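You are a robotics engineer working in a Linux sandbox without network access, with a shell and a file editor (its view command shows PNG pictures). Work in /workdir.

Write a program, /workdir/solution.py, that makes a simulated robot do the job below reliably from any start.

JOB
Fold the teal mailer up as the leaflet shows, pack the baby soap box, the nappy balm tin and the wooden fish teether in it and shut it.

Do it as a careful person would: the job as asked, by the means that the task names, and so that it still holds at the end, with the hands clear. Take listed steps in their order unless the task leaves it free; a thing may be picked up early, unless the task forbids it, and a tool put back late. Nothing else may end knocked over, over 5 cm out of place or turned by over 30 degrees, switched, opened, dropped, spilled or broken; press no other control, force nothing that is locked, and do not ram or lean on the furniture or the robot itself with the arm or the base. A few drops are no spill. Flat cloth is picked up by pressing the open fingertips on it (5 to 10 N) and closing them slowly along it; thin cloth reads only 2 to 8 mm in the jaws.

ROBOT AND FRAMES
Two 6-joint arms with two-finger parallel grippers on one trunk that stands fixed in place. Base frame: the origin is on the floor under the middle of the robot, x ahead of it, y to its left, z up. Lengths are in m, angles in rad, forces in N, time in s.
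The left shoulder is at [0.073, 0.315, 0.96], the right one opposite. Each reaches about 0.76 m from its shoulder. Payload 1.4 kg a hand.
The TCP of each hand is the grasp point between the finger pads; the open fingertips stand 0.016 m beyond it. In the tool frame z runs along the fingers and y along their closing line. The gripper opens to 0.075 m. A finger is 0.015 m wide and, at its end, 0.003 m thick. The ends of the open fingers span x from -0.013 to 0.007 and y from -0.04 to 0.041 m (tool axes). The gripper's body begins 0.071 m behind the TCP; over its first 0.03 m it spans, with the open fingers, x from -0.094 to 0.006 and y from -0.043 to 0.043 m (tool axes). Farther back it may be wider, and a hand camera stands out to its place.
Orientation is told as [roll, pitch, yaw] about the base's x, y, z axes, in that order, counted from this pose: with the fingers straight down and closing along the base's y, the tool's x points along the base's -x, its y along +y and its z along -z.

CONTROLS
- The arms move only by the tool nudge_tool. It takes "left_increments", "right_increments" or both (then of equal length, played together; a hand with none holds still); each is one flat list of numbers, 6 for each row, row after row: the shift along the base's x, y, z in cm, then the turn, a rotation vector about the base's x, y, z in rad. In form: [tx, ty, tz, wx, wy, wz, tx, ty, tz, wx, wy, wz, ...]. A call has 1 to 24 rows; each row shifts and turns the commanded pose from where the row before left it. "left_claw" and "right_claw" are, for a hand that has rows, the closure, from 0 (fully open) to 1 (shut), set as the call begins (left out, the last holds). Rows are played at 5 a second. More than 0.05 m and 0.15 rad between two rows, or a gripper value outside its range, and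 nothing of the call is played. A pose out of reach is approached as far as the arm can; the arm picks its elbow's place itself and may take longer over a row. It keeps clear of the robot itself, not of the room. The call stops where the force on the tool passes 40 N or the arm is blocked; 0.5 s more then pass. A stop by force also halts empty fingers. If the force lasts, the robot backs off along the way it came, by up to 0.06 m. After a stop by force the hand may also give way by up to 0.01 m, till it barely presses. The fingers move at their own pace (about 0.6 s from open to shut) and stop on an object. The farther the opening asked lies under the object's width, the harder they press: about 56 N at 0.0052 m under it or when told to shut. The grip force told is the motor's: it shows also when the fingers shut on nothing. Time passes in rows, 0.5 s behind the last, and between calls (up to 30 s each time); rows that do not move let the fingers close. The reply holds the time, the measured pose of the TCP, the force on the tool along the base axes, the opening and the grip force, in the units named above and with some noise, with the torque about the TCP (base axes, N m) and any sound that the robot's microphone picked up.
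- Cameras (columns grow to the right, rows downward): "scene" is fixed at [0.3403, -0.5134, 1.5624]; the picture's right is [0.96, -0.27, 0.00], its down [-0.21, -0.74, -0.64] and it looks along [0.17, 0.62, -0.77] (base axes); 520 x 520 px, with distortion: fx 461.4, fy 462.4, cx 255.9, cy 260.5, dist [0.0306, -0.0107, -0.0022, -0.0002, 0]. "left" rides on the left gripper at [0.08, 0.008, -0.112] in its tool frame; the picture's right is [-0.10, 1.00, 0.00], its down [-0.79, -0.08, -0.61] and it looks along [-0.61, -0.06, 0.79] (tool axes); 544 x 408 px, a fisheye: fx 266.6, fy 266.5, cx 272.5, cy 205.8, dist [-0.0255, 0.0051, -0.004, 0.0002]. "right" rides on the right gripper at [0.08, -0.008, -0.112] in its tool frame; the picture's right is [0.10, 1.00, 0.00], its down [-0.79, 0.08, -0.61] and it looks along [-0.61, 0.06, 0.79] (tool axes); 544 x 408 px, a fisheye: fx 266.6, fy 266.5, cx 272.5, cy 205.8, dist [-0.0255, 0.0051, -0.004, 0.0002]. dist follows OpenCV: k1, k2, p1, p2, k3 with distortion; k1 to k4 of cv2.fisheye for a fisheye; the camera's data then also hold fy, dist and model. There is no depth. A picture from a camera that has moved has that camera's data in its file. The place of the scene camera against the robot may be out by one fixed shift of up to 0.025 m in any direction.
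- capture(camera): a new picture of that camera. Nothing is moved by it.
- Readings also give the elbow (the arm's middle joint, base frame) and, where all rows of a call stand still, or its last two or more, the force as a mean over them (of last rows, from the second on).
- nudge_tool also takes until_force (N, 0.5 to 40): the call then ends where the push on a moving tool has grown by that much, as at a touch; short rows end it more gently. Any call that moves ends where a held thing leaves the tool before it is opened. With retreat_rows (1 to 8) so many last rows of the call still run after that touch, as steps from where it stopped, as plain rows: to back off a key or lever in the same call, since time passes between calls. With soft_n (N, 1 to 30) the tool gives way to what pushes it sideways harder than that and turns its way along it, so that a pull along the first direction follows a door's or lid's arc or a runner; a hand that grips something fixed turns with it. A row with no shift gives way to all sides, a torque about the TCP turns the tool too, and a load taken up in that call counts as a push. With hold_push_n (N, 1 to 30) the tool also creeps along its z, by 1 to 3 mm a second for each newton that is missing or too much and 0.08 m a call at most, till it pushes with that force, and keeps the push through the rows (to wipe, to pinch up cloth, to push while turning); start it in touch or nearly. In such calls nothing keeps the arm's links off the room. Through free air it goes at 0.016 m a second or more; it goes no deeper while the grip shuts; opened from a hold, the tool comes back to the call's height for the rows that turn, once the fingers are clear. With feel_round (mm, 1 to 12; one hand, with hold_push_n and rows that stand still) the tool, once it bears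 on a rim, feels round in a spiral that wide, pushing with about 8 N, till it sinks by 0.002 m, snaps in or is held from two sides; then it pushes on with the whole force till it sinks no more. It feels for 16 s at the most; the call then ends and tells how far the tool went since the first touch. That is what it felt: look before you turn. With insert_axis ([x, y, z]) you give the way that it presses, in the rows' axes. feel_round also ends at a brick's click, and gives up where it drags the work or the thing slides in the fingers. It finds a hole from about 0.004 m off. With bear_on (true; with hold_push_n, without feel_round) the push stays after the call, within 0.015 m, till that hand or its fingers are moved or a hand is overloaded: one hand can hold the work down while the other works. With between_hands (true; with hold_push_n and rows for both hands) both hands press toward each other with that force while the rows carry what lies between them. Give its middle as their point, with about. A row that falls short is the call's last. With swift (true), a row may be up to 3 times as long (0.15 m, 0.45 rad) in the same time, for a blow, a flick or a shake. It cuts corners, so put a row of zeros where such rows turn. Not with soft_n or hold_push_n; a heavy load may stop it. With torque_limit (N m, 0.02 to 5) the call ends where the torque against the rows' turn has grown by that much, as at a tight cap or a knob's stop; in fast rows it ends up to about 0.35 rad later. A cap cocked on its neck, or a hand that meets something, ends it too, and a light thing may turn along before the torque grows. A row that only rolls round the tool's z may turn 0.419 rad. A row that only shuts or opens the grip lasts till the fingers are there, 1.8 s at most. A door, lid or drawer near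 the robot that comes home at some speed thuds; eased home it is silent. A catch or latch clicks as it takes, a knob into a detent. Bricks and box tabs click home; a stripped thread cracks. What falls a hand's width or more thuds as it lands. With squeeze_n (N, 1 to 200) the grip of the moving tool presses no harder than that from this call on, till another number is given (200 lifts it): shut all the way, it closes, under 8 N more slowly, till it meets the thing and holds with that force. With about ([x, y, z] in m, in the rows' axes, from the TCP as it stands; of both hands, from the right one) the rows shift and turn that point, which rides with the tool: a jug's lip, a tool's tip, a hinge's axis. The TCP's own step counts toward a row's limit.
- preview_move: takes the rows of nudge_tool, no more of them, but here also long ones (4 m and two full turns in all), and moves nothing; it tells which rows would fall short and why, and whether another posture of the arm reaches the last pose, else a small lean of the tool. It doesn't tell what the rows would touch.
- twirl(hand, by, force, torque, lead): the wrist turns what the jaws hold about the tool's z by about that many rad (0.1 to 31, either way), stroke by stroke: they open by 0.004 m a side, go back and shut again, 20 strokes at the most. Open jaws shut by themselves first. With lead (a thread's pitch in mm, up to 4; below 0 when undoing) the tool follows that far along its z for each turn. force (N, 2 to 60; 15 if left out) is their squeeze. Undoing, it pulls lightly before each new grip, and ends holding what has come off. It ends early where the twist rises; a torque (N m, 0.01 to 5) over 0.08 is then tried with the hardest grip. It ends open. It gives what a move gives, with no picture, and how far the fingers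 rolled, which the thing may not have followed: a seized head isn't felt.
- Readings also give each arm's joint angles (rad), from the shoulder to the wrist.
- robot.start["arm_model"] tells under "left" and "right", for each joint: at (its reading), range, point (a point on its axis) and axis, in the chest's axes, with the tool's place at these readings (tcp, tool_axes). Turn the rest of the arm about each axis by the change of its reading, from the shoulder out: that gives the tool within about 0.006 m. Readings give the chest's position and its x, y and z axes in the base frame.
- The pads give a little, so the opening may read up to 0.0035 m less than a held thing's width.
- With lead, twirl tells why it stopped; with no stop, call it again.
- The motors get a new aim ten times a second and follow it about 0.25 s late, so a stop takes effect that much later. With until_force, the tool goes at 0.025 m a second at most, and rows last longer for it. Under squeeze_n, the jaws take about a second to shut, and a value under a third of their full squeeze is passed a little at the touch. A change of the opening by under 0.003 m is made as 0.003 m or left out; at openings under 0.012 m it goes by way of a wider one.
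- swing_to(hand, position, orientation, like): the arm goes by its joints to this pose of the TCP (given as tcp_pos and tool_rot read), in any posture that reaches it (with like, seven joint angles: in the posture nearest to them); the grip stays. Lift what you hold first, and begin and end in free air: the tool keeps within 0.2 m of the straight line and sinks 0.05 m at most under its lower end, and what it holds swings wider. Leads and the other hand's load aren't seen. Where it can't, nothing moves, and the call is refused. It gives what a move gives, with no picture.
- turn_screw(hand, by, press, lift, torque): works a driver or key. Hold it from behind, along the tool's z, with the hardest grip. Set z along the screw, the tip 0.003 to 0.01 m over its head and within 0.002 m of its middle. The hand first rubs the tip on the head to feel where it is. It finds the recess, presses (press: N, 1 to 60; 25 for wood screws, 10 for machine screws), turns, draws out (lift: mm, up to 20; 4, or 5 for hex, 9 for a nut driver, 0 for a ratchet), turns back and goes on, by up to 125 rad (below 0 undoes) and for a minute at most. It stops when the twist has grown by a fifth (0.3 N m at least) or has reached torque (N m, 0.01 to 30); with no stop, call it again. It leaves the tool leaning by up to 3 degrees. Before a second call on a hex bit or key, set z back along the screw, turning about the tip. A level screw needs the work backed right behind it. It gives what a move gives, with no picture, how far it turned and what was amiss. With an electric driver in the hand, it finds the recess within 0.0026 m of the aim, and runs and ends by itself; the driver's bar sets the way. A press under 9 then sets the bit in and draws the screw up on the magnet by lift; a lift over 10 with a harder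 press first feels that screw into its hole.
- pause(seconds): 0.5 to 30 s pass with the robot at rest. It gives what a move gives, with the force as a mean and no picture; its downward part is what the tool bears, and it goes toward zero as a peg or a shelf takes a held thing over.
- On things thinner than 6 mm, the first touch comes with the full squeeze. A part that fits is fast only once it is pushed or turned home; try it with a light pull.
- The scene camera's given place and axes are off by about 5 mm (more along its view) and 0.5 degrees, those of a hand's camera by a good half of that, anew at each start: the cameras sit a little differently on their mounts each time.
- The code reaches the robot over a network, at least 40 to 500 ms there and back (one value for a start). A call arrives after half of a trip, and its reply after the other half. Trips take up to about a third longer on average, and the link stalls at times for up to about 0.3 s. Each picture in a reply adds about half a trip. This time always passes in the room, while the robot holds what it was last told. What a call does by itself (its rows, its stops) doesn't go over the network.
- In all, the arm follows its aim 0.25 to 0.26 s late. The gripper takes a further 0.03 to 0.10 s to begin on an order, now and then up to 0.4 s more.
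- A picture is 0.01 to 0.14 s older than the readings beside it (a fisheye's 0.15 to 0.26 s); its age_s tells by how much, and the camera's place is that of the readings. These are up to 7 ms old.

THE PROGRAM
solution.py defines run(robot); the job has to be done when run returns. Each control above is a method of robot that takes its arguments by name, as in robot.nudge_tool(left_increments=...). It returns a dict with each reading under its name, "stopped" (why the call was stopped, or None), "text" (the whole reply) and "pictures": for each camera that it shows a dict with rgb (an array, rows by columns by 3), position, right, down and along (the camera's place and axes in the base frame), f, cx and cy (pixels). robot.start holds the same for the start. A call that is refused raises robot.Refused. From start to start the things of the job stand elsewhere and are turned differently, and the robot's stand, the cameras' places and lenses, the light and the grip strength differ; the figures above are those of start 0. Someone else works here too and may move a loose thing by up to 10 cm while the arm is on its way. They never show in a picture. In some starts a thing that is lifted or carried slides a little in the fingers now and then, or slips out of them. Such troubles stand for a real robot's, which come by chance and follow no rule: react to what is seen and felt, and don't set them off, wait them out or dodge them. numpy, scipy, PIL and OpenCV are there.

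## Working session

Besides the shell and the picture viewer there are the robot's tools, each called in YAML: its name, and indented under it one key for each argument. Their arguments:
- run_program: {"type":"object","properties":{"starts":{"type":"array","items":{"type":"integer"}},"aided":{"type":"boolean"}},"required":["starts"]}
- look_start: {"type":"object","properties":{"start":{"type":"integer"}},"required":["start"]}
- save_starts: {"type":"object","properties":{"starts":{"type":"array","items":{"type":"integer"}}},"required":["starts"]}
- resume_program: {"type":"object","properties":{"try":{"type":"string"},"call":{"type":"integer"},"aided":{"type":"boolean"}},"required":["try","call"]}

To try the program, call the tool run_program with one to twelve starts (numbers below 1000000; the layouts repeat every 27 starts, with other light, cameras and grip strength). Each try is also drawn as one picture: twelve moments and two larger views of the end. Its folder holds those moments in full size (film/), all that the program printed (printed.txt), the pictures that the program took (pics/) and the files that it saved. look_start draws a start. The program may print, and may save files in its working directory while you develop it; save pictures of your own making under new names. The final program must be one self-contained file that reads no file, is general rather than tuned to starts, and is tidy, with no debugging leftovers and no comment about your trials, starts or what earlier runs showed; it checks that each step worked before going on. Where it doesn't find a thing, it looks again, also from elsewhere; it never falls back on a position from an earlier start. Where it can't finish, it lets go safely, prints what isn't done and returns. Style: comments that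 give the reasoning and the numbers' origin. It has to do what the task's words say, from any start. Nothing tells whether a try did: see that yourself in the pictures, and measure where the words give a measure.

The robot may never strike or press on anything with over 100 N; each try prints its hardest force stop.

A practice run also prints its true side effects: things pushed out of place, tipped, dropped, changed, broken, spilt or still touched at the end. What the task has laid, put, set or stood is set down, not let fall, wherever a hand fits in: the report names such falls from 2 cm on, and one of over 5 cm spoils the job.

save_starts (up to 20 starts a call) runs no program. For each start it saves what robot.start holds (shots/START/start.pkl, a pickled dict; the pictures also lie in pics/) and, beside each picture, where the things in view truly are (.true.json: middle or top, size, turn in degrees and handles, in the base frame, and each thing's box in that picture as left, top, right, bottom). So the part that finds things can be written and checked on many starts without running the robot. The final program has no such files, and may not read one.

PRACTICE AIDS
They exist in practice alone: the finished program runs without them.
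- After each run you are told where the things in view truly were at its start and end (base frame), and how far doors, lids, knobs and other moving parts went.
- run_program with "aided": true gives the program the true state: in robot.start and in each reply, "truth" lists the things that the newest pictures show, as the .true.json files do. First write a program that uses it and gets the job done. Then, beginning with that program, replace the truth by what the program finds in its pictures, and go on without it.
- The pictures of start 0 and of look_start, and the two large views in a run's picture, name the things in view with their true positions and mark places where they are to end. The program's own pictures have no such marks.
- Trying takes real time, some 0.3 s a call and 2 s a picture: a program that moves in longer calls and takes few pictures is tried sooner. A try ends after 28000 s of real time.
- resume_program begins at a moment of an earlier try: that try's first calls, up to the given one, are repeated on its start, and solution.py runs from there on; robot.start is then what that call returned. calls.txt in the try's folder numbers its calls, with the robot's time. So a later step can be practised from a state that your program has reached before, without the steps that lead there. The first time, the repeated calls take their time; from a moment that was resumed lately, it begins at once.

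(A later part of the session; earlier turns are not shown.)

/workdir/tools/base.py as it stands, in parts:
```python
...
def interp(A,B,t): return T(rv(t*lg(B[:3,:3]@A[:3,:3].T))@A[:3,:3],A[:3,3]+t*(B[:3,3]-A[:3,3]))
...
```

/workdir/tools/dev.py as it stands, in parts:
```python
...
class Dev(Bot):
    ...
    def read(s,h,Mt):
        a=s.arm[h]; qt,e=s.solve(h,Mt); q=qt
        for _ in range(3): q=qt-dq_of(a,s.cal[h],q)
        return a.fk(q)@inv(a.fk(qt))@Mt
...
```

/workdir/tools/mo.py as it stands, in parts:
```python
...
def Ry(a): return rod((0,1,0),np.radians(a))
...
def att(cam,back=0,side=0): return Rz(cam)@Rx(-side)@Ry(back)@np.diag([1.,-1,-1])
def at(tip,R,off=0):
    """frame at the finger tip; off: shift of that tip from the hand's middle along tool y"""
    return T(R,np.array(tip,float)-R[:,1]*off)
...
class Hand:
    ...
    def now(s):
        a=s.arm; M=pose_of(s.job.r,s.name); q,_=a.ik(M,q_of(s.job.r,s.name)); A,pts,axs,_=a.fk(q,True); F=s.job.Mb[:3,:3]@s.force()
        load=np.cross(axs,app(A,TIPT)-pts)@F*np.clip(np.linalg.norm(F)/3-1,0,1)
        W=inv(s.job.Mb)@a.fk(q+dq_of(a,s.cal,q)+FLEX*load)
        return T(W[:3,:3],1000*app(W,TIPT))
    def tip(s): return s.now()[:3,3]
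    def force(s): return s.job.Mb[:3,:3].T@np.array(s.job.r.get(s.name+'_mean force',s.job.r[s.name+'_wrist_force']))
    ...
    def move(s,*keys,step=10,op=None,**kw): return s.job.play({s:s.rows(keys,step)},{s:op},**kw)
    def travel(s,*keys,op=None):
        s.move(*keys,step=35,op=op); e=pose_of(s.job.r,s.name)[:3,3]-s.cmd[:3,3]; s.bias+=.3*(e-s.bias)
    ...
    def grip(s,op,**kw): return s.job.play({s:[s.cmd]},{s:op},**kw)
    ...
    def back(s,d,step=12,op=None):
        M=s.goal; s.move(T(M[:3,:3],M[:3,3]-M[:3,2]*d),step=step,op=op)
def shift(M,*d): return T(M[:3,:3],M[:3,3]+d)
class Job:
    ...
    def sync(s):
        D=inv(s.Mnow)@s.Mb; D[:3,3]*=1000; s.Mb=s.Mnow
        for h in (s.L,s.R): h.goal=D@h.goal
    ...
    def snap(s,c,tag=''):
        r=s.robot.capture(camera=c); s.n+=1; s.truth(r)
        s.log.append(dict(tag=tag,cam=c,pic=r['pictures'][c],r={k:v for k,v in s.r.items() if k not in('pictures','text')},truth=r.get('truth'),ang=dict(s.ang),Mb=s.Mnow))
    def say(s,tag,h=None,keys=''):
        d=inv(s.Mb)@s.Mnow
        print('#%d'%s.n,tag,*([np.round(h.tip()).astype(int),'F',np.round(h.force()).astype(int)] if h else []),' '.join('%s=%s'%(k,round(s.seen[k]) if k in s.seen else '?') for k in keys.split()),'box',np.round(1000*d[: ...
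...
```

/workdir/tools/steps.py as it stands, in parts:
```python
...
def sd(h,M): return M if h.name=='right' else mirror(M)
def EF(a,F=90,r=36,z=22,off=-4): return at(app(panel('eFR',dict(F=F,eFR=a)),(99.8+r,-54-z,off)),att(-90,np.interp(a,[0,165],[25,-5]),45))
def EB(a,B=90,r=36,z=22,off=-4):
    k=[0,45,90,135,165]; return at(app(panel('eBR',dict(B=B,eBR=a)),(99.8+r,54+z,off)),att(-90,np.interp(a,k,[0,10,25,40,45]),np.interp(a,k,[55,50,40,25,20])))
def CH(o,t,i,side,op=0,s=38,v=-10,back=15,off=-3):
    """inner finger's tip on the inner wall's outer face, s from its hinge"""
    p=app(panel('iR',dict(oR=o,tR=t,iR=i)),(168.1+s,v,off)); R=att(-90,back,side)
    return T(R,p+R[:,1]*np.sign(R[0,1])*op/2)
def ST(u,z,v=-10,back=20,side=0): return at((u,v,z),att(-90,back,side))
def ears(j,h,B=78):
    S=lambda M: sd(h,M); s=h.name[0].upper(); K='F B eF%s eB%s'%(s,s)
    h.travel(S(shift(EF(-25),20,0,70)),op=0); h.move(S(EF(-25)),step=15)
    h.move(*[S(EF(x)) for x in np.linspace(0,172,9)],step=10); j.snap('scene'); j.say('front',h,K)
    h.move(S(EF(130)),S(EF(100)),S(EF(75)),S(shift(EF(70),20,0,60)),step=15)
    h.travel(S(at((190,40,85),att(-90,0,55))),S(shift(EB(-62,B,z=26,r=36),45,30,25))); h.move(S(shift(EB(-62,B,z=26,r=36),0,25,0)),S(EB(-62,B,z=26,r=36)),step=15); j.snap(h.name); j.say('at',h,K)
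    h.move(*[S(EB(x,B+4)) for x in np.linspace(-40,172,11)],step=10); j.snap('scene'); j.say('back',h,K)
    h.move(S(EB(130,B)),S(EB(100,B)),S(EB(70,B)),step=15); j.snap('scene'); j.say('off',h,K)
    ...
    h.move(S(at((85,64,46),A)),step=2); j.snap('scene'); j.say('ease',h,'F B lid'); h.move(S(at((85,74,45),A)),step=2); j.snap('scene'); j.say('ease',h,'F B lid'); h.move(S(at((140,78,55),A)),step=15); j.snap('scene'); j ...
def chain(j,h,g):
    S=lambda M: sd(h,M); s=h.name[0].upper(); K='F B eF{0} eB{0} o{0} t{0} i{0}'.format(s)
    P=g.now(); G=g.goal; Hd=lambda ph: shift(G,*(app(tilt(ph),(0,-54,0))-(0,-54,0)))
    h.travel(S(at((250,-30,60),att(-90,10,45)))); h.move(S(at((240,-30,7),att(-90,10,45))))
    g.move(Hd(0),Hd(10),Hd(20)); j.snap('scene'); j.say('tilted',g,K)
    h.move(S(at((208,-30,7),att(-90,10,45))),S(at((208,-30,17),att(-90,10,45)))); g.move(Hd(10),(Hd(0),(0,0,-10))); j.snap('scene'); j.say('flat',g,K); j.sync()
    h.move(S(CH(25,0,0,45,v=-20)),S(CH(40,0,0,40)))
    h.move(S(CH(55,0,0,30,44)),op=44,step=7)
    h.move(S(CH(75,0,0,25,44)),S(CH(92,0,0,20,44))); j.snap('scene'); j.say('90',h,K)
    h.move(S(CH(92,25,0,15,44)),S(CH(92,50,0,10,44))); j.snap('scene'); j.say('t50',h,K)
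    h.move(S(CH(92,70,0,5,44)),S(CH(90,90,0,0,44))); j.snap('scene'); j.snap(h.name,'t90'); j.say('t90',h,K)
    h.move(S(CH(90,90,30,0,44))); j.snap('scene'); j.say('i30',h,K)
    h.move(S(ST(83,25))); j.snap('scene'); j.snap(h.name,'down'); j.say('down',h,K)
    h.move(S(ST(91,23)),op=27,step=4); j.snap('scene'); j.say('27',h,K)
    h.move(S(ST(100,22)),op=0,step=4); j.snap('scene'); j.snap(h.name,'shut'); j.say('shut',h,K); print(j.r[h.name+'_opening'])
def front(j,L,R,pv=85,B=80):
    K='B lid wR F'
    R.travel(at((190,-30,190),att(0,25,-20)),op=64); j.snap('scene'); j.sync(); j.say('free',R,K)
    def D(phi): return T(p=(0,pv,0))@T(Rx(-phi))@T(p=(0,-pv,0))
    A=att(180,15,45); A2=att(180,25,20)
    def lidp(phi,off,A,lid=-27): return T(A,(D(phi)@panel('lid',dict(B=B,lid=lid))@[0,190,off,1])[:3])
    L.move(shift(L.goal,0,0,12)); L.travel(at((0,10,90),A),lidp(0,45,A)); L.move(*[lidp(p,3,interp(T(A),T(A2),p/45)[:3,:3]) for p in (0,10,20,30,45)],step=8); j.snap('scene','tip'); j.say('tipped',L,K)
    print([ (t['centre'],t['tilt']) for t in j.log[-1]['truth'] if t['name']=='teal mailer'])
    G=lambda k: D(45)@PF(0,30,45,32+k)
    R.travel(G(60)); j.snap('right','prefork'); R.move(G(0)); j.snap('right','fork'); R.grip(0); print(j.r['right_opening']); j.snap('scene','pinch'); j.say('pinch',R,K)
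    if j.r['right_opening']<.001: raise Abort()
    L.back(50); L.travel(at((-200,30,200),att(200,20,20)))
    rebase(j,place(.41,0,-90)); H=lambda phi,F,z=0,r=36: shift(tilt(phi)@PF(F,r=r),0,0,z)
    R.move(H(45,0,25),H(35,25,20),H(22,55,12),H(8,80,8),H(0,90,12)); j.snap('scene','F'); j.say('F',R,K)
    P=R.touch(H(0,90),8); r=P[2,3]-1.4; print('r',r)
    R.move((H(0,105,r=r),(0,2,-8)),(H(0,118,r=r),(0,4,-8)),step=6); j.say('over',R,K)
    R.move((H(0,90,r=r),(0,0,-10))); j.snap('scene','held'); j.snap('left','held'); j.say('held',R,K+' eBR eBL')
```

resume_program:
  try: "056_start9"
  call: 95
  aided: true

```text
start 9: the program ran to its end; ended at 224 s after 77 calls; force stops 0; side effects: gift mailer front is still touched; gift mailer left inner is still touched; picture: runs/057_start9/film.png
truly, at the start (base frame, m): teal mailer middle [0.333, 0.003, 0.741], turned -91.0 degrees; baby soap box middle [0.469, 0.451, 0.749], turned 64.0 degrees; teal mailer inside top [0.337, 0.003, 0.743], turned -91.0 degrees; nappy balm tin middle [0.491, 0.267, 0.749], turned -99.0 degrees; wooden fish teether middle [0.286, -0.413, 0.749], turned 152.0 degrees; teal mailer right outer wall middle [0.33, -0.13, 0.741], turned to -0.0 degrees (shut 90.0, open 0.0); teal mailer right wall top middle [0.329, -0.162, 0.741], turned to 0.0 degrees (shut 90.0, open 0.0); teal mailer right front ear middle [0.249, -0.119, 0.741], turned to -0.0 degrees (shut 90.0, open 0.0); teal mailer right back ear middle [0.412, -0.123, 0.741], turned to 0.0 degrees (shut 90.0, open 0.0); teal mailer right inner wall middle [0.329, -0.194, 0.741], turned to 0.0 degrees (shut 90.0, open 0.0); teal mailer front wall middle [0.25, 0.005, 0.741], turned to 0.0 degrees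 (shut 90.0, open 0.0); teal mailer back wall middle [0.416, 0.001, 0.741], turned to -0.0 degrees (shut 90.0, open 0.0); teal mailer left wall top middle [0.337, 0.167, 0.741], turned to 0.0 degrees (shut 90.0, open 0.0); teal mailer left outer wall middle [0.336, 0.135, 0.741], turned to -0.0 degrees (shut 90.0, open 0.0); teal mailer left front ear middle [0.254, 0.128, 0.741], turned to -0.0 degrees (shut 90.0, open 0.0); teal mailer left inner wall middle [0.338, 0.199, 0.741], turned to 0.0 degrees (shut 90.0, open 0.0)
truly, at the end (base frame, m): teal mailer middle [0.41, -0.012, 0.741], turned -91.0 degrees; baby soap box middle [0.469, 0.451, 0.749], turned 64.0 degrees; teal mailer inside top [0.414, -0.012, 0.743], turned -91.0 degrees; nappy balm tin middle [0.491, 0.267, 0.749], turned -99.0 degrees; wooden fish teether middle [0.286, -0.413, 0.749], turned 152.0 degrees; teal mailer left outer wall middle [0.412, 0.092, 0.771], turned to 88.5 degrees (shut 90.0, open 0.0); teal mailer left inner wall middle [0.412, 0.076, 0.777], turned to 97.4 degrees (shut 90.0, open 0.0); teal mailer left front ear middle [0.382, 0.089, 0.769], turned to 89.4 degrees (shut 90.0, open 0.0); teal mailer left wall top middle [0.412, 0.09, 0.801], turned to 61.2 degrees (shut 90.0, open 0.0); teal mailer left back ear middle [0.447, 0.088, 0.772], turned to 89.2 degrees (shut 90.0, open 0.0); teal mailer front wall middle [0.356, -0.011, 0.77], turned to 89.7 degrees (shut 90.0, open 0.0); teal mailer right front ear middle [0.353, -0.134, 0.769], turned to 0.0 degrees (shut 90.0, open 0.0); teal mailer right outer wall middle [0.407, -0.144, 0.742], turned to 0.5 degrees (shut 90.0, open 0.0); teal mailer back wall middle [0.468, -0.013, 0.77], turned to 81.8 degrees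 (shut 90.0, open 0.0); teal mailer left lid wing middle [0.505, 0.099, 0.842], turned to 1.2 degrees (shut 90.0, open 0.0); teal mailer right wall top middle [0.407, -0.177, 0.742], turned to -0.0 degrees (shut 90.0, open 0.0)
truly, parts that move: teal mailer right outer wall turns from 90 (shut) to 0 (open) degrees: -0 at the start, -0 to 0.9 on the way, 0.5 at the end; teal mailer right wall top turns from 90 (shut) to 0 (open) degrees: 0 at the start, 0 to 0 on the way, -0 at the end; teal mailer right front ear turns from 90 (shut) to 0 (open) degrees: -0 at the start, -0 to -0 on the way, 0 at the end; teal mailer right back ear turns from 90 (shut) to 0 (open) degrees: 0 at the start, -78.9 to 0.1 on the way, -18.9 at the end; teal mailer right inner wall turns from 90 (shut) to 0 (open) degrees: 0 at the start, 0 to 0 on the way, -0 at the end; teal mailer front wall turns from 90 (shut) to 0 (open) degrees: 0 at the start, 0 to 116.1 on the way, 89.7 at the end; teal mailer back wall turns from 90 (shut) to 0 (open) degrees: -0 at the start, -0 to 161.5 on the way, 81.8 at the end; teal mailer left wall top turns from 90 (shut) to 0 (open) degrees: 0 at the start, 0 to 72.6 on the way, 61.2 at the end
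state 119.4_0.3219_0.0259_0.7528_0.4079_-0.1436_0.8941.pkl 0.0004 119.4
#2 free [192 -28 190] F [0 1 0] B=88 lid=-23 wR=13 F=1 box [0 0] 0
#6 tipped [  0 188  70] F [-3 -5  0] B=78 lid=-29 wR=13 F=? box [ 1 26] 0
[([0.396, 0.007, 0.792], 38)]
0.0024
#12 pinch [ 45 -36 122] F [ 1 -1  1] B=78 lid=-29 wR=13 F=1 box [ 1 31] 0
#16 F [ 41 -50  54] F [ 1 -3  3] B=78 lid=-29 wR=13 F=79 box [-4  5] 1
  touch [ 39.6 -50.4  38.7] [ 40.2 -52.   37.9] [0. 0. 3.]
r 37.288317730571535
#24 over [ 44 -31  33] F [ 0 -5  7] B=79 lid=-28 wR=13 F=116 box [-1  8] 0
#27 held [ 44 -49  39] F [-3  3  5] B=79 lid=-28 wR=13 F=88 eBR=-19 eBL=? box [1 5] 1
#31 front [-66 -40  23] F [-1  2  1] F=88 B=79 eFL=164 eBL=-20 box [ 0 -1] 0
#35 at [-114   91   20] F [-1  6 -2] F=88 B=79 eFL=86 eBL=-20 box [ 1 -1] 0
#37 back [-66  44  24] F [-2 -2  0] F=88 B=73 eFL=86 eBL=162 box [ 1 -1] 0
#39 off [-117   28   30] F [ 0 -2  2] F=88 B=73 eFL=86 eBL=84 box [ 1 -1] 0
#42 push [-87  59  44] F [-2  6  0] F=89 B=93 lid=-28 box [ 5 -2] -1
#44 ease [-86  63  45] F [-1 -4 -1] F=90 B=86 lid=-27 box [ 5 -2] -1
#46 ease [-86  73  43] F [-1 -4 -1] F=91 B=79 lid=-27 box [ 5 -1] -2
#48 up [-139   77   56] F [ 1 -4  1] F=89 B=80 lid=? box [ 5 -1] -1
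#52 tilted [ 40 -52  75] F [-1  0 -1] F=71 B=80 eFL=86 eBL=84 oL=0 tL=0 iL=0 box [-4  0] 1
#55 flat [ 46 -57  40] F [ 1  1 12] F=90 B=80 eFL=86 eBL=84 oL=8 tL=6 iL=5 box [ 6 -4] 0
#59 90 [-126  -10   96] F [-3 -2  1] F=90 B=80 eFL=89 eBL=89 oL=86 tL=7 iL=6 box [0 0] 0
#61 t50 [-94 -11  86] F [-4 -3  2] F=90 B=80 eFL=90 eBL=90 oL=90 tL=37 iL=14 box [0 0] 0
#64 t90 [-83 -11  64] F [-3 -3  3] F=90 B=80 eFL=90 eBL=91 oL=90 tL=58 iL=33 box [0 0] 0
#66 i30 [-84 -10  45] F [-2 -4  2] F=90 B=81 eFL=90 eBL=91 oL=90 tL=63 iL=55 box [0 0] 0
#69 down [-81  -8  25] F [1 4 0] F=90 B=81 eFL=90 eBL=90 oL=90 tL=68 iL=70 box [0 0] 0
#71 27 [-92  -8  23] F [1 2 0] F=90 B=82 eFL=90 eBL=92 oL=90 tL=73 iL=84 box [0 0] 0
#74 shut [-100   -8   22] F [2 3 1] F=90 B=82 eFL=90 eBL=90 oL=90 tL=67 iL=113 box [0 0] 0
0.0084
#77 open [-98  -8  22] F [1 0 1] F=90 B=82 oL=88 tL=61 iL=97 box [0 0] 0
calls 77 {'F': 90, 'B': 82, 'lid': -27, 'eBR': -19, 'wR': 13, 'eFL': 89, 'eBL': 89, 'oL': 88, 'tL': 61, 'iL': 97, 'wL': 1}
```

```bash
cd /workdir; cat > solution.py <<'E'
import sys; sys.path.insert(0,'/workdir/tools')
from steps import *
@guarded
def run(j,L,R):
    j.snap('scene'); j.sync(); K='F B eFL eBL'; S=mirror; C=lambda z: S(ST(100,z,v=2,back=18))
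    L.travel(S(at((150,50,90),att(-90,5,40))),C(85),op=30); j.snap('left','above'); L.move(C(20)); j.snap('left','in'); j.snap('scene'); j.say('in',L,K)
    L.grip(0,squeeze_n=10); j.snap('scene'); j.say('light',L,K); print(j.r['left_opening'],j.r['left_finger_force'])
    for n in (6,12,18,24):
        L.move((C(16),(0,0,-n))); j.snap('scene'); j.say('down %d'%n,L,K); print(j.r['left_opening'],j.r['left_finger_force'])
    j.snap('left','pressed')
    R.grip(25); j.snap('scene'); j.say('released',L,K)
E
```

```text
(no output)
```

resume_program:
  try: "057_start9"
  call: 142
  aided: true

```text
start 9: the program ran to its end; ended at 212 s after 19 calls; force stops 0; side effects: gift mailer front is still touched; gift mailer left front ear is still touched; gift mailer left back ear is still touched; picture: runs/058_start9/film.png
truly, at the start (base frame, m): teal mailer middle [0.333, 0.003, 0.741], turned -91.0 degrees; baby soap box middle [0.469, 0.451, 0.749], turned 64.0 degrees; teal mailer inside top [0.337, 0.003, 0.743], turned -91.0 degrees; nappy balm tin middle [0.491, 0.267, 0.749], turned -99.0 degrees; wooden fish teether middle [0.286, -0.413, 0.749], turned 152.0 degrees; teal mailer right outer wall middle [0.33, -0.13, 0.741], turned to -0.0 degrees (shut 90.0, open 0.0); teal mailer right wall top middle [0.329, -0.162, 0.741], turned to 0.0 degrees (shut 90.0, open 0.0); teal mailer right front ear middle [0.249, -0.119, 0.741], turned to -0.0 degrees (shut 90.0, open 0.0); teal mailer right back ear middle [0.412, -0.123, 0.741], turned to 0.0 degrees (shut 90.0, open 0.0); teal mailer right inner wall middle [0.329, -0.194, 0.741], turned to 0.0 degrees (shut 90.0, open 0.0); teal mailer front wall middle [0.25, 0.005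, 0.741], turned to 0.0 degrees (shut 90.0, open 0.0); teal mailer back wall middle [0.416, 0.001, 0.741], turned to -0.0 degrees (shut 90.0, open 0.0); teal mailer left wall top middle [0.337, 0.167, 0.741], turned to 0.0 degrees (shut 90.0, open 0.0); teal mailer left outer wall middle [0.336, 0.135, 0.741], turned to -0.0 degrees (shut 90.0, open 0.0); teal mailer left front ear middle [0.254, 0.128, 0.741], turned to -0.0 degrees (shut 90.0, open 0.0); teal mailer left inner wall middle [0.338, 0.199, 0.741], turned to 0.0 degrees (shut 90.0, open 0.0)
truly, at the end (base frame, m): teal mailer middle [0.413, -0.006, 0.742], turned -91.0 degrees; baby soap box middle [0.469, 0.451, 0.749], turned 64.0 degrees; teal mailer inside top [0.417, -0.006, 0.743], turned -91.0 degrees; nappy balm tin middle [0.491, 0.267, 0.749], turned -99.0 degrees; wooden fish teether middle [0.286, -0.413, 0.749], turned 152.0 degrees; teal mailer left front ear middle [0.385, 0.096, 0.769], turned to 87.8 degrees (shut 90.0, open 0.0); teal mailer left back ear middle [0.444, 0.095, 0.768], turned to 87.7 degrees (shut 90.0, open 0.0); teal mailer left outer wall middle [0.415, 0.127, 0.741], turned to 0.1 degrees (shut 90.0, open 0.0); teal mailer front wall middle [0.359, -0.005, 0.77], turned to 90.2 degrees (shut 90.0, open 0.0); teal mailer right front ear middle [0.358, -0.128, 0.77], turned to 0.0 degrees (shut 90.0, open 0.0); teal mailer left wall top middle [0.416, 0.159, 0.742], turned to -0.0 degrees (shut 90.0, open 0.0); teal mailer left inner wall middle [0.417, 0.191, 0.742], turned to -0.0 degrees (shut 90.0, open 0.0); teal mailer right outer wall middle [0.411, -0.138, 0.742], turned to 0.6 degrees (shut 90.0, open 0.0); teal mailer left lid wing middle [0.488, 0.106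, 0.848], turned to 1.2 degrees (shut 90.0, open 0.0); teal mailer back wall middle [0.466, -0.007, 0.771], turned to 92.6 degrees (shut 90.0, open 0.0); teal mailer right wall top middle [0.411, -0.171, 0.743], turned to -0.0 degrees (shut 90.0, open 0.0)
truly, parts that move: teal mailer right outer wall turns from 90 (shut) to 0 (open) degrees: -0 at the start, -0 to 0.9 on the way, 0.6 at the end; teal mailer right wall top turns from 90 (shut) to 0 (open) degrees: 0 at the start, 0 to 0 on the way, -0 at the end; teal mailer right front ear turns from 90 (shut) to 0 (open) degrees: -0 at the start, -0 to -0 on the way, 0 at the end; teal mailer right back ear turns from 90 (shut) to 0 (open) degrees: 0 at the start, -42 to 0 on the way, -19.1 at the end; teal mailer right inner wall turns from 90 (shut) to 0 (open) degrees: 0 at the start, 0 to 0 on the way, -0 at the end; teal mailer front wall turns from 90 (shut) to 0 (open) degrees: 0 at the start, 0 to 116.1 on the way, 90.2 at the end; teal mailer back wall turns from 90 (shut) to 0 (open) degrees: -0 at the start, -0 to 92.6 on the way, 92.6 at the end; teal mailer left wall top turns from 90 (shut) to 0 (open) degrees: 0 at the start, 0 to 0 on the way, -0 at the end
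state 194.0_0.4931_0.1545_0.8101_0.3524_-0.0511_0.7980.pkl 0.0001 194.0
#6 in [-100    2   21] F [0 0 2] F=89 B=80 eFL=86 eBL=84 box [0 0] 0
#8 light [-100    2   20] F [ 0 -1  1] F=89 B=80 eFL=91 eBL=91 box [ 0 -1] 0
0.0028 12.4
#10 down 6 [-100    3   21] F [ 0 -2 11] F=89 B=80 eFL=91 eBL=91 box [ 0 -1] 0
0.0028 13.6
#12 down 12 [-100    2   18] F [ 0  0 13] F=90 B=84 eFL=90 eBL=90 box [ 0 -1] 0
0.0028 13.5
#14 down 18 [-102   -2   11] F [ 1  0 10] F=90 B=91 eFL=88 eBL=88 box [ 0 -1] 0
0.0032 10.4
#16 down 24 [-102   -2   10] F [ 1  1 14] F=90 B=93 eFL=88 eBL=88 box [ 0 -1] 0
0.0028 10.4
#19 released [-102   -2    9] F [ 1  1 13] F=90 B=93 eFL=88 eBL=88 box [ 0 -1] 0
calls 19 {'F': 90, 'B': 93, 'lid': -27, 'eBR': -19, 'wR': 13, 'eFL': 88, 'eBL': 88, 'wL': 1}
```

```bash
cd /workdir; python3 - <<'E'
s=open('tools/steps.py').read()
a=s.index('def chain'); b=s.index('def front')
s=s[:a]+'''def chain(j,h,g):
    S=lambda M: sd(h,M); s=h.name[0].upper(); K='F B eF{0} eB{0} o{0} t{0} i{0}'.format(s); sg=1 if s=='R' else -1
    G=T(g.goal[:3,:3],g.tip()); g.goal=G; Hd=lambda ph: T(p=(-sg*105,0,0))@T(Ry(-sg*ph))@T(p=(sg*105,0,0))@G
    h.travel(S(at((250,-10,70),att(-90,10,45)))); h.move(S(at((242,-10,7),att(-90,10,45))))
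    g.move((Hd(4),(0,0,-6)),(Hd(8),(0,0,-6))); j.snap('scene'); j.snap(h.name,'rolled'); j.say('rolled',g,K); print([ (t['centre'],t['tilt']) for t in j.log[-1]['truth'] if t['name']=='teal mailer'])
    h.move(S(at((208,-10,7),att(-90,10,45))),S(at((208,-10,17),att(-90,10,45)))); g.move((Hd(4),(0,0,-8)),(Hd(0),(0,0,-14))); j.snap('scene'); j.say('flat',g,K); j.sync()
    h.move(S(CH(25,0,0,45)),S(CH(40,0,0,40))); j.snap('scene'); j.say('40',h,K)
    h.move(S(CH(55,0,0,30,44)),op=44,step=7)
    h.move(S(CH(75,0,0,25,44)),S(CH(92,0,0,20,44))); j.snap('scene'); j.say('90',h,K)
    h.move(S(CH(92,25,0,15,44)),S(CH(92,50,0,10,44))); j.snap('scene'); j.say('t50',h,K)
    h.move(S(CH(92,70,0,5,44)),S(CH(90,90,0,0,44))); j.snap('scene'); j.snap(h.name,'t90'); j.say('t90',h,K)
    h.move(S(CH(90,90,30,0,44))); j.snap('scene'); j.say('i30',h,K)
    h.move(S(ST(83,25))); j.snap('scene'); j.snap(h.name,'down'); j.say('down',h,K)
    h.move(S(ST(91,23)),op=27,step=4); j.snap('scene'); j.say('27',h,K)
    h.move(S(ST(100,22)),op=0,step=4); j.snap('scene'); j.snap(h.name,'shut'); j.say('shut',h,K); print(j.r[h.name+'_opening'])
'''+s[b:]
open('tools/steps.py','w').write(s)
E
cat > solution.py <<'E'
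import sys; sys.path.insert(0,'/workdir/tools')
from steps import *
@guarded
def run(j,L,R):
    j.snap('scene'); j.sync(); R.back(50); ears(j,R,87); R.move(shift(EB(70,90),20,0,60),step=15); chain(j,R,L)
    R.grip(36); j.snap('scene'); j.snap('right','open'); j.say('open',R,'F B oR tR iR')
E
```

```text
(no output)
```

resume_program:
  try: "058_start9"
  call: 160
  aided: true

```text
start 9: the program ran to its end; ended at 271 s after 46 calls; force stops 0; side effects: gift mailer is still touched; gift mailer left front ear is still touched; gift mailer left back ear is still touched; gift mailer left side is still touched; picture: runs/059_start9/film.png
truly, at the start (base frame, m): teal mailer middle [0.333, 0.003, 0.741], turned -91.0 degrees; baby soap box middle [0.469, 0.451, 0.749], turned 64.0 degrees; teal mailer inside top [0.337, 0.003, 0.743], turned -91.0 degrees; nappy balm tin middle [0.491, 0.267, 0.749], turned -99.0 degrees; wooden fish teether middle [0.286, -0.413, 0.749], turned 152.0 degrees; teal mailer right outer wall middle [0.33, -0.13, 0.741], turned to -0.0 degrees (shut 90.0, open 0.0); teal mailer right wall top middle [0.329, -0.162, 0.741], turned to 0.0 degrees (shut 90.0, open 0.0); teal mailer right front ear middle [0.249, -0.119, 0.741], turned to -0.0 degrees (shut 90.0, open 0.0); teal mailer right back ear middle [0.412, -0.123, 0.741], turned to 0.0 degrees (shut 90.0, open 0.0); teal mailer right inner wall middle [0.329, -0.194, 0.741], turned to 0.0 degrees (shut 90.0, open 0.0); teal mailer front wall middle [0.25, 0.005, 0.741], turned to 0.0 degrees (shut 90.0, open 0.0); teal mailer back wall middle [0.416, 0.001, 0.741], turned to -0.0 degrees (shut 90.0, open 0.0); teal mailer left wall top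 middle [0.337, 0.167, 0.741], turned to 0.0 degrees (shut 90.0, open 0.0); teal mailer left outer wall middle [0.336, 0.135, 0.741], turned to -0.0 degrees (shut 90.0, open 0.0); teal mailer left front ear middle [0.254, 0.128, 0.741], turned to -0.0 degrees (shut 90.0, open 0.0); teal mailer left inner wall middle [0.338, 0.199, 0.741], turned to 0.0 degrees (shut 90.0, open 0.0)
truly, at the end (base frame, m): teal mailer middle [0.411, 0.007, 0.741], turned -89.0 degrees; baby soap box middle [0.469, 0.451, 0.749], turned 64.0 degrees; teal mailer inside top [0.415, 0.007, 0.743], turned -89.0 degrees; nappy balm tin middle [0.491, 0.267, 0.749], turned -99.0 degrees; wooden fish teether middle [0.286, -0.413, 0.749], turned 152.0 degrees; teal mailer right front ear middle [0.384, -0.095, 0.768], turned to 85.5 degrees (shut 90.0, open 0.0); teal mailer left front ear middle [0.38, 0.107, 0.768], turned to 88.3 degrees (shut 90.0, open 0.0); teal mailer left back ear middle [0.439, 0.108, 0.768], turned to 88.6 degrees (shut 90.0, open 0.0); teal mailer left outer wall middle [0.408, 0.139, 0.742], turned to 0.2 degrees (shut 90.0, open 0.0); teal mailer right outer wall middle [0.414, -0.126, 0.742], turned to 0.1 degrees (shut 90.0, open 0.0); teal mailer left wall top middle [0.408, 0.172, 0.742], turned to 0.0 degrees (shut 90.0, open 0.0); teal mailer right back ear middle [0.465, -0.116, 0.769], turned to 2.9 degrees (shut 90.0, open 0.0); teal mailer right wall top middle [0.414, -0.157, 0.743], turned to 30.3 degrees (shut 90.0, open 0.0); teal mailer right inner wall middle [0.415, -0.185, 0.759], turned to -0.7 degrees (shut 90.0, open 0.0); teal mailer left inner wall middle [0.407, 0.203, 0.742], turned to -0.0 degrees (shut 90.0, open 0.0); teal mailer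 front wall middle [0.358, 0.006, 0.77], turned to 92.2 degrees (shut 90.0, open 0.0)
truly, parts that move: teal mailer right outer wall turns from 90 (shut) to 0 (open) degrees: -0 at the start, -0.2 to 2.7 on the way, 0.1 at the end; teal mailer right wall top turns from 90 (shut) to 0 (open) degrees: 0 at the start, 0 to 46.2 on the way, 30.3 at the end; teal mailer right front ear turns from 90 (shut) to 0 (open) degrees: -0 at the start, -0 to 165.1 on the way, 85.5 at the end; teal mailer right back ear turns from 90 (shut) to 0 (open) degrees: 0 at the start, -19.2 to 3.1 on the way, 2.9 at the end; teal mailer right inner wall turns from 90 (shut) to 0 (open) degrees: 0 at the start, -0.8 to 14 on the way, -0.7 at the end; teal mailer front wall turns from 90 (shut) to 0 (open) degrees: 0 at the start, 0 to 92.6 on the way, 92.2 at the end; teal mailer back wall turns from 90 (shut) to 0 (open) degrees: -0 at the start, -0 to 92.6 on the way, 91.5 at the end; teal mailer left wall top turns from 90 (shut) to 0 (open) degrees: 0 at the start, 0 to 0 on the way, 0 at the end
state 212.0_0.4059_0.0916_0.7651_0.3441_-0.0587_0.7935.pkl 0.0004 212.0
#6 front [ 72 -42  20] F [5 0 1] F=92 B=? eFR=165 eBR=-19 box [-11  -1] 2
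#10 at [114  88  23] F [ 1  5 -2] F=92 B=? eFR=? eBR=-19 box [-11  -1] 2
#12 back [63 44 25] F [ 1 -1  1] F=? B=92 eFR=96 eBR=3 box [-11  -1] 2
#14 off [117  23  25] F [ 0 -2  0] F=? B=? eFR=96 eBR=3 box [-11  -1] 3
#20 rolled [-112   -6    4] F [2 2 4] F=92 B=92 eFR=? eBR=? oR=0 tR=0 iR=0 box [-12  -1] 2
[([0.412, 0.006, 0.754], 7)]
#23 flat [-111   -9    4] F [-1 -1 10] F=92 B=92 eFR=? eBR=? oR=3 tR=7 iR=6 box [-11  -2] 2
#25 40 [187 -12  61] F [ 1  0 -1] F=92 B=? eFR=86 eBR=3 oR=3 tR=46 iR=14 box [-1  1] 1
#28 90 [121 -12  97] F [ 1 -3  0] F=92 B=? eFR=86 eBR=3 oR=0 tR=? iR=-1 box [-1  1] 1
#30 t50 [ 88 -11  86] F [ 1 -4  0] F=92 B=92 eFR=86 eBR=3 oR=0 tR=? iR=? box [-1  1] 1
#33 t90 [ 79 -11  64] F [ 1 -3  0] F=92 B=? eFR=86 eBR=3 oR=0 tR=30 iR=? box [-1  1] 1
#35 i30 [ 83 -12  45] F [-1  0  0] F=92 B=? eFR=86 eBR=3 oR=0 tR=30 iR=? box [-1  1] 1
#38 down [ 82 -12  24] F [-1  2 -1] F=92 B=92 eFR=86 eBR=3 oR=0 tR=30 iR=? box [-1  1] 1
#40 27 [ 90 -11  21] F [-2  2 -2] F=92 B=? eFR=86 eBR=3 oR=0 tR=30 iR=-1 box [-1  1] 1
#43 shut [ 98 -12  21] F [-3  2  1] F=92 B=? eFR=90 eBR=3 oR=0 tR=30 iR=-1 box [-2  0] 0
0.0021
#46 open [ 99 -11  21] F [-1  0  0] F=92 B=? oR=0 tR=30 iR=-1 box [-2  0] 0
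calls 46 {'F': 92, 'B': 92, 'lid': -32, 'eFR': 86, 'eBR': 3, 'tR': 30, 'wR': 10, 'eFL': 88, 'eBL': 89, 'wL': -2}
```

```bash
cd /workdir; python3 - <<'E'
s=open('tools/steps.py').read()
s=s.replace("S(shift(EF(70),20,0,60)),step=15)\n","S(shift(EF(70),20,0,60)),step=15); j.snap('scene'); j.sync()\n")
s+='''def settle(h,n):
    h.goal=h.now(); h.f=-h.force(); h.move((h.goal,(0,0,-n))); print('  settle',np.round(h.tip()),np.round(h.force()))
'''
open('tools/steps.py','w').write(s)
E
cat > solution.py <<'E'
import sys; sys.path.insert(0,'/workdir/tools')
from steps import *
@guarded
def run(j,L,R):
    j.snap('scene'); j.sync(); R.back(50); j.snap('scene'); j.say('free',L,'F B'); settle(L,12); j.snap('scene'); j.say('free',L,'F B'); j.sync()
    ears(j,R,87); R.move(shift(EB(70,90),20,0,60),step=15); j.snap('scene'); j.sync(); chain(j,R,L)
    R.grip(36); j.snap('scene'); j.snap('right','open'); j.say('open',R,'F B oR tR iR')
E
```

```text
(no output)
```

resume_program:
  try: "058_start9"
  call: 160
  aided: true

```text
start 9: the program ran to its end; ended at 275 s after 51 calls; force stops 0; side effects: gift mailer is still touched; gift mailer left front ear is still touched; gift mailer left back ear is still touched; gift mailer left side is still touched; gift mailer right dust is still touched; picture: runs/060_start9/film.png
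truly, at the start (base frame, m): teal mailer middle [0.333, 0.003, 0.741], turned -91.0 degrees; baby soap box middle [0.469, 0.451, 0.749], turned 64.0 degrees; teal mailer inside top [0.337, 0.003, 0.743], turned -91.0 degrees; nappy balm tin middle [0.491, 0.267, 0.749], turned -99.0 degrees; wooden fish teether middle [0.286, -0.413, 0.749], turned 152.0 degrees; teal mailer right outer wall middle [0.33, -0.13, 0.741], turned to -0.0 degrees (shut 90.0, open 0.0); teal mailer right wall top middle [0.329, -0.162, 0.741], turned to 0.0 degrees (shut 90.0, open 0.0); teal mailer right front ear middle [0.249, -0.119, 0.741], turned to -0.0 degrees (shut 90.0, open 0.0); teal mailer right back ear middle [0.412, -0.123, 0.741], turned to 0.0 degrees (shut 90.0, open 0.0); teal mailer right inner wall middle [0.329, -0.194, 0.741], turned to 0.0 degrees (shut 90.0, open 0.0); teal mailer front wall middle [0.25, 0.005, 0.741], turned to 0.0 degrees (shut 90.0, open 0.0); teal mailer back wall middle [0.416, 0.001, 0.741], turned to -0.0 degrees (shut 90.0, open 0.0); teal mailer left wall top middle [0.337, 0.167, 0.741], turned to 0.0 degrees (shut 90.0, open 0.0); teal mailer left outer wall middle [0.336, 0.135, 0.741], turned to -0.0 degrees (shut 90.0, open 0.0); teal mailer left front ear middle [0.254, 0.128, 0.741], turned to -0.0 degrees (shut 90.0, open 0.0); teal mailer left inner wall middle [0.338, 0.199, 0.741], turned to 0.0 degrees (shut 90.0, open 0.0)
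truly, at the end (base frame, m): teal mailer middle [0.407, 0.001, 0.741], turned -90.0 degrees; baby soap box middle [0.469, 0.451, 0.749], turned 64.0 degrees; teal mailer inside top [0.411, 0.001, 0.743], turned -90.0 degrees; nappy balm tin middle [0.491, 0.267, 0.749], turned -99.0 degrees; wooden fish teether middle [0.286, -0.413, 0.749], turned 152.0 degrees; teal mailer left back ear middle [0.436, 0.101, 0.768], turned to 88.4 degrees (shut 90.0, open 0.0); teal mailer left outer wall middle [0.407, 0.133, 0.742], turned to 0.1 degrees (shut 90.0, open 0.0); teal mailer left front ear middle [0.359, 0.102, 0.777], turned to 87.5 degrees (shut 90.0, open 0.0); teal mailer right front ear middle [0.348, -0.119, 0.771], turned to 29.4 degrees (shut 90.0, open 0.0); teal mailer right outer wall middle [0.406, -0.132, 0.742], turned to 0.0 degrees (shut 90.0, open 0.0); teal mailer left wall top middle [0.408, 0.166, 0.742], turned to 0.0 degrees (shut 90.0, open 0.0); teal mailer right wall top middle [0.406, -0.164, 0.743], turned to 29.9 degrees (shut 90.0, open 0.0); teal mailer right back ear middle [0.465, -0.122, 0.769], turned to -15.8 degrees (shut 90.0, open 0.0); teal mailer right inner wall middle [0.406, -0.191, 0.759], turned to -0.7 degrees (shut 90.0, open 0.0); teal mailer left inner wall middle [0.408, 0.197, 0.742], turned to -0.0 degrees (shut 90.0, open 0.0); teal mailer right lid wing middle [0.473, -0.11, 0.851], turned to 29.3 degrees (shut 90.0, open 0.0)
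truly, parts that move: teal mailer right outer wall turns from 90 (shut) to 0 (open) degrees: -0 at the start, -0.2 to 2.1 on the way, 0 at the end; teal mailer right wall top turns from 90 (shut) to 0 (open) degrees: 0 at the start, 0 to 44.2 on the way, 29.9 at the end; teal mailer right front ear turns from 90 (shut) to 0 (open) degrees: -0 at the start, -0 to 61.3 on the way, 29.4 at the end; teal mailer right back ear turns from 90 (shut) to 0 (open) degrees: 0 at the start, -19.2 to 0 on the way, -15.8 at the end; teal mailer right inner wall turns from 90 (shut) to 0 (open) degrees: 0 at the start, -0.8 to 12.4 on the way, -0.7 at the end; teal mailer front wall turns from 90 (shut) to 0 (open) degrees: 0 at the start, 0 to 92.5 on the way, 58.8 at the end; teal mailer back wall turns from 90 (shut) to 0 (open) degrees: -0 at the start, -0 to 92.6 on the way, 92.4 at the end; teal mailer left wall top turns from 90 (shut) to 0 (open) degrees: 0 at the start, 0 to 0 on the way, 0 at the end
 F [ 3  0 13] F=90 B=93 box [0 0] 0
  settle [-103.   -3.    8.] [-2. -2.  7.]
#5 free [-103   -3    8] F [-2 -2  7] F=90 B=93 box [0 0] 0
#9 front [ 79 -49  18] F [8 2 2] F=92 B=93 eFR=61 eBR=? box [-23   7] 4
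  unreachable right [179.  66.  74.] [-0.01  1.61  0.03  1.54  0.63 -0.26] 0.009
  unreachable right [169.  93.  62.] [ 0.02  1.63  0.03  1.54  0.62 -0.21] 0.025
  unreachable right [158. 119.  51.] [ 0.04  1.65  0.03  1.54  0.62 -0.17] 0.048
  unreachable right [147. 118.  44.] [ 0.06  1.67  0.03  1.54  0.62 -0.14] 0.048
  unreachable right [136. 116.  38.] [ 0.08  1.68  0.03  1.51  0.61 -0.1 ] 0.045
  unreachable right [124. 115.  32.] [ 0.1   1.69  0.03  1.47  0.61 -0.07] 0.041
  unreachable right [113. 114.  26.] [ 0.12  1.7   0.03  1.44  0.61 -0.04] 0.038
  unreachable right [113. 101.  26.] [ 0.12  1.7   0.03  1.44  0.61 -0.04] 0.026
  unreachable right [113.  89.  26.] [ 0.12  1.7   0.03  1.44  0.61 -0.04] 0.014
#14 at [113  77  25] F [ 0 -4  1] F=92 B=? eFR=? eBR=-19 box [ 1 -3] -1
  unreachable right [119.  84.  25.] [ 0.11  1.7   0.03  1.46  0.61 -0.06] 0.011
  unreachable right [125.  80.  24.] [ 0.1   1.75  0.03  1.52  0.61 -0.08] 0.007
  unreachable right [129.  74.  24.] [ 0.09  1.56  0.33  1.33  0.61 -0.1 ] 0.002
#16 back [88 74 49] F [13 -6 15] F=? B=92 eFR=30 eBR=-19 box [-5 -1] 1
#18 off [114  27  32] F [ 0 -1  1] F=92 B=? eFR=30 eBR=-2 box [  2 -22] -8
#25 rolled [-101    0    4] F [2 3 3] F=92 B=92 eFR=? eBR=? oR=0 tR=0 iR=0 box [-1  0] 0
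[([0.407, 0.001, 0.754], 7)]
#28 flat [-100   -2    4] F [-2 -1 13] F=92 B=92 eFR=30 eBR=? oR=2 tR=10 iR=9 box [-1  0] 0
#30 40 [188 -11  63] F [ 2  0 -3] F=92 B=? eFR=30 eBR=-16 oR=2 tR=44 iR=12 box [0 0] 0
#33 90 [123 -11  99] F [ 1 -1  0] F=? B=92 eFR=30 eBR=-16 oR=0 tR=? iR=-1 box [0 0] 0
#35 t50 [ 88 -12  89] F [ 2 -4  1] F=? B=92 eFR=30 eBR=-16 oR=0 tR=? iR=? box [0 0] 0
#38 t90 [ 79 -12  67] F [ 3 -3  0] F=59 B=92 eFR=30 eBR=-16 oR=0 tR=? iR=? box [0 0] 0
#40 i30 [ 83 -10  47] F [-1  0  1] F=59 B=? eFR=29 eBR=-16 oR=0 tR=30 iR=? box [0 0] 0
#43 down [ 80 -11  28] F [-2  3  1] F=59 B=92 eFR=29 eBR=-16 oR=0 tR=30 iR=? box [0 0] 0
#45 27 [ 89 -11  24] F [-2  2 -1] F=59 B=? eFR=29 eBR=-16 oR=0 tR=30 iR=-1 box [0 0] 0
#48 shut [ 99 -11  23] F [-3  2 -2] F=? B=? eFR=29 eBR=-16 oR=0 tR=30 iR=-1 box [0 0] 0
0.0
#51 open [ 99 -12  23] F [-2  2 -1] F=? B=? oR=0 tR=30 iR=-1 box [0 0] 0
calls 51 {'F': 59, 'B': 92, 'lid': -33, 'eFR': 29, 'eBR': -16, 'tR': 30, 'wR': 29, 'eFL': 88, 'eBL': 88, 'wL': -1}
```

```bash
cd /workdir; python3 - <<'E'
s=open('tools/steps.py').read()
s=s[:s.index('def settle')]+'''def settle(h,n):
    h.goal=h.now(); h.f=-h.force(); f=n; p=h.tip()
    for k in range(5):
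        M=T(h.goal[:3,:3],np.r_[p[:2],h.tip()[2]]); h.move((M,(0,0,-f))); print('  settle',np.round(h.tip()),np.round(h.force()))
        e=n-h.force()[2]
        if abs(e)<3: break
        f=np.clip(f+.6*e,n-8,n+10)
'''
s=s.replace("h.travel(S(at((190,40,85),att(-90,0,55))),S(shift(EB(-62,B,z=26,r=36),45,30,25))); h.move(S(shift(EB(-62,B,z=26,r=36),0,25,0)),S(EB(-62,B,z=26,r=36))","h.travel(S(at((180,40,80),att(-90,5,45))),S(shift(EB(-45,B,z=26,r=36),40,15,30))); h.move(S(EB(-45,B,z=26,r=36))").replace("np.linspace(-40,172,11)","np.linspace(-25,172,11)").replace("np.interp(a,k,[55,50,40,25,20])","np.interp(a,k,[48,46,40,25,20])")
s=s.replace("g.move((Hd(4),(0,0,-6)),(Hd(8),(0,0,-6)))","g.move((Hd(4),(0,0,-10)),(Hd(8),(0,0,-10)))").replace("g.move((Hd(4),(0,0,-8)),(Hd(0),(0,0,-14)))","g.move((Hd(4),(0,0,-10)),(Hd(0),(0,0,-20)))")
open('tools/steps.py','w').write(s)
E
cat > solution.py <<'E'
import sys; sys.path.insert(0,'/workdir/tools')
from steps import *
@guarded
def run(j,L,R):
    j.snap('scene'); j.sync(); R.back(50); settle(L,23); j.snap('scene'); j.say('free',L,'F B'); j.sync()
    ears(j,R,87); R.move(shift(EB(70,90),20,0,60),step=15); j.snap('scene'); j.sync(); chain(j,R,L)
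    R.grip(36); j.snap('scene'); j.snap('right','open'); j.say('open',R,'F B oR tR iR')
E
```

```text
(no output)
```

resume_program:
  try: "058_start9"
  call: 160
  aided: true

```text
start 9: the program ran to its end; ended at 275 s after 51 calls; force stops 0; side effects: gift mailer is still touched; gift mailer left back ear is still touched; gift mailer right inner is still touched; gift mailer left side is still touched; picture: runs/061_start9/film.png
truly, at the start (base frame, m): teal mailer middle [0.333, 0.003, 0.741], turned -91.0 degrees; baby soap box middle [0.469, 0.451, 0.749], turned 64.0 degrees; teal mailer inside top [0.337, 0.003, 0.743], turned -91.0 degrees; nappy balm tin middle [0.491, 0.267, 0.749], turned -99.0 degrees; wooden fish teether middle [0.286, -0.413, 0.749], turned 152.0 degrees; teal mailer right outer wall middle [0.33, -0.13, 0.741], turned to -0.0 degrees (shut 90.0, open 0.0); teal mailer right wall top middle [0.329, -0.162, 0.741], turned to 0.0 degrees (shut 90.0, open 0.0); teal mailer right front ear middle [0.249, -0.119, 0.741], turned to -0.0 degrees (shut 90.0, open 0.0); teal mailer right back ear middle [0.412, -0.123, 0.741], turned to 0.0 degrees (shut 90.0, open 0.0); teal mailer right inner wall middle [0.329, -0.194, 0.741], turned to 0.0 degrees (shut 90.0, open 0.0); teal mailer front wall middle [0.25, 0.005, 0.741], turned to 0.0 degrees (shut 90.0, open 0.0); teal mailer back wall middle [0.416, 0.001, 0.741], turned to -0.0 degrees (shut 90.0, open 0.0); teal mailer left wall top middle [0.337, 0.167, 0.741], turned to 0.0 degrees (shut 90.0, open 0.0); teal mailer left outer wall middle [0.336, 0.135, 0.741], turned to -0.0 degrees (shut 90.0, open 0.0); teal mailer left front ear middle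 [0.254, 0.128, 0.741], turned to -0.0 degrees (shut 90.0, open 0.0); teal mailer left inner wall middle [0.338, 0.199, 0.741], turned to 0.0 degrees (shut 90.0, open 0.0)
truly, at the end (base frame, m): teal mailer middle [0.419, -0.002, 0.741], turned -88.0 degrees; baby soap box middle [0.469, 0.451, 0.749], turned 64.0 degrees; teal mailer inside top [0.423, -0.002, 0.743], turned -88.0 degrees; nappy balm tin middle [0.491, 0.267, 0.749], turned -99.0 degrees; wooden fish teether middle [0.286, -0.413, 0.749], turned 152.0 degrees; teal mailer right inner wall middle [0.423, -0.089, 0.778], turned to 96.9 degrees (shut 90.0, open 0.0); teal mailer right outer wall middle [0.423, -0.106, 0.771], turned to 87.9 degrees (shut 90.0, open 0.0); teal mailer right wall top middle [0.423, -0.104, 0.801], turned to 58.5 degrees (shut 90.0, open 0.0); teal mailer left outer wall middle [0.413, 0.131, 0.741], turned to 0.0 degrees (shut 90.0, open 0.0); teal mailer left back ear middle [0.444, 0.1, 0.769], turned to 88.4 degrees (shut 90.0, open 0.0); teal mailer right back ear middle [0.453, -0.101, 0.769], turned to 89.4 degrees (shut 90.0, open 0.0); teal mailer left front ear middle [0.358, 0.097, 0.778], turned to 85.9 degrees (shut 90.0, open 0.0); teal mailer left wall top middle [0.412, 0.163, 0.742], turned to 0.0 degrees (shut 90.0, open 0.0); teal mailer right front ear middle [0.351, -0.128, 0.761], turned to -1.4 degrees (shut 90.0, open 0.0); teal mailer left inner wall middle [0.411, 0.195, 0.742], turned to -0.0 degrees (shut 90.0, open 0.0); teal mailer right lid wing middle [0.498, -0.111, 0.848], turned to 12.5 degrees (shut 90.0, open 0.0)
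truly, parts that move: teal mailer right outer wall turns from 90 (shut) to 0 (open) degrees: -0 at the start, -0.2 to 90.5 on the way, 87.9 at the end; teal mailer right wall top turns from 90 (shut) to 0 (open) degrees: 0 at the start, 0 to 69.2 on the way, 58.5 at the end; teal mailer right front ear turns from 90 (shut) to 0 (open) degrees: -0 at the start, -4.7 to -0 on the way, -1.4 at the end; teal mailer right back ear turns from 90 (shut) to 0 (open) degrees: 0 at the start, -19.2 to 172 on the way, 89.4 at the end; teal mailer right inner wall turns from 90 (shut) to 0 (open) degrees: 0 at the start, 0 to 113.9 on the way, 96.9 at the end; teal mailer front wall turns from 90 (shut) to 0 (open) degrees: 0 at the start, 0 to 90.4 on the way, 45.2 at the end; teal mailer back wall turns from 90 (shut) to 0 (open) degrees: -0 at the start, -0 to 92.6 on the way, 92.2 at the end; teal mailer left wall top turns from 90 (shut) to 0 (open) degrees: 0 at the start, 0 to 0 on the way, 0 at the end
state 212.0_0.4059_0.0916_0.7651_0.3441_-0.0587_0.7935.pkl 0.0004 212.0
  settle [-102.   -2.    5.] [ 0.  1. 13.]
  settle [-102.   -3.    3.] [ 1.  1. 26.]
#5 free [-102   -3    3] F [ 1  1 26] F=59 B=93 box [0 0] 0
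#9 front [ 66 -44  23] F [0 0 1] F=45 B=92 eFR=-1 eBR=? box [-4  7] 4
#14 at [124  84  24] F [ 1  5 -2] F=? B=92 eFR=? eBR=-19 box [0 0] 0
#16 back [65 39 22] F [ 1 -3  1] F=? B=92 eFR=? eBR=172 box [0 0] 0
#18 off [117  23  26] F [ 0 -3  1] F=? B=? eFR=-1 eBR=90 box [0 0] 0
#25 rolled [-100    1    5] F [1 3 9] F=45 B=92 eFR=-1 eBR=? oR=0 tR=0 iR=0 box [-1  0] 0
[([0.419, -0.001, 0.754], 7)]
#28 flat [-100   -2    4] F [-2  0 21] F=45 B=92 eFR=-1 eBR=? oR=10 tR=6 iR=5 box [0 0] 0
#30 40 [183  -9  64] F [ 1  0 -2] F=? B=92 eFR=-1 eBR=90 oR=31 tR=10 iR=9 box [0 0] 0
#33 90 [125 -10  97] F [ 1 -2  0] F=? B=? eFR=-1 eBR=90 oR=86 tR=7 iR=6 box [0 0] -1
#35 t50 [ 94 -11  88] F [ 4 -2  1] F=? B=? eFR=-1 eBR=90 oR=90 tR=34 iR=13 box [0 0] -1
#38 t90 [ 83 -12  65] F [ 3 -4  2] F=? B=? eFR=-1 eBR=90 oR=90 tR=68 iR=17 box [0 0] -1
#40 i30 [ 84 -10  48] F [0 0 3] F=? B=? eFR=-1 eBR=90 oR=90 tR=68 iR=44 box [0 0] -1
#43 down [81 -9 27] F [-1  2  1] F=45 B=? eFR=-1 eBR=90 oR=90 tR=69 iR=66 box [0 0] 0
#45 27 [91 -9 25] F [ 1 -3  1] F=? B=? eFR=-1 eBR=90 oR=90 tR=68 iR=88 box [0 0] -1
#48 shut [99 -8 24] F [-2  3  1] F=? B=? eFR=-1 eBR=90 oR=90 tR=66 iR=114 box [0 0] -1
0.0084
#51 open [97 -9 24] F [-1  1  0] F=? B=? oR=88 tR=58 iR=97 box [0 0] -1
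calls 51 {'F': 45, 'B': 92, 'lid': -30, 'eFR': -1, 'eBR': 89, 'oR': 88, 'tR': 58, 'iR': 97, 'wR': 12, 'eFL': 86, 'eBL': 88}
```

```bash
cd /workdir; cat > solution.py <<'E'
import sys; sys.path.insert(0,'/workdir/tools')
from steps import *
@guarded
def run(j,L,R):
    j.snap('scene'); j.sync(); K='F B oR tR iR'
    def see(tag,h=R): j.snap('left'); j.say(tag,h,K)
    L.grip(20); see('open'); L.move(shift(L.goal,0,0,90),step=15); L.travel(at((-10,-60,110),att(180,45,20))); see('away'); j.sync()
    R.move(ST(85,36),op=40); see('up')
    R.move(ST(93,26),op=24,step=4); see('24')
    R.move(ST(98,17),op=14,step=4); see('14')
    R.move(ST(100,12),op=0,step=4); see('shut'); print(j.r['right_opening']); j.snap('right')
    R.grip(30); see('open'); j.snap('right')
E
```

```text
(no output)
```

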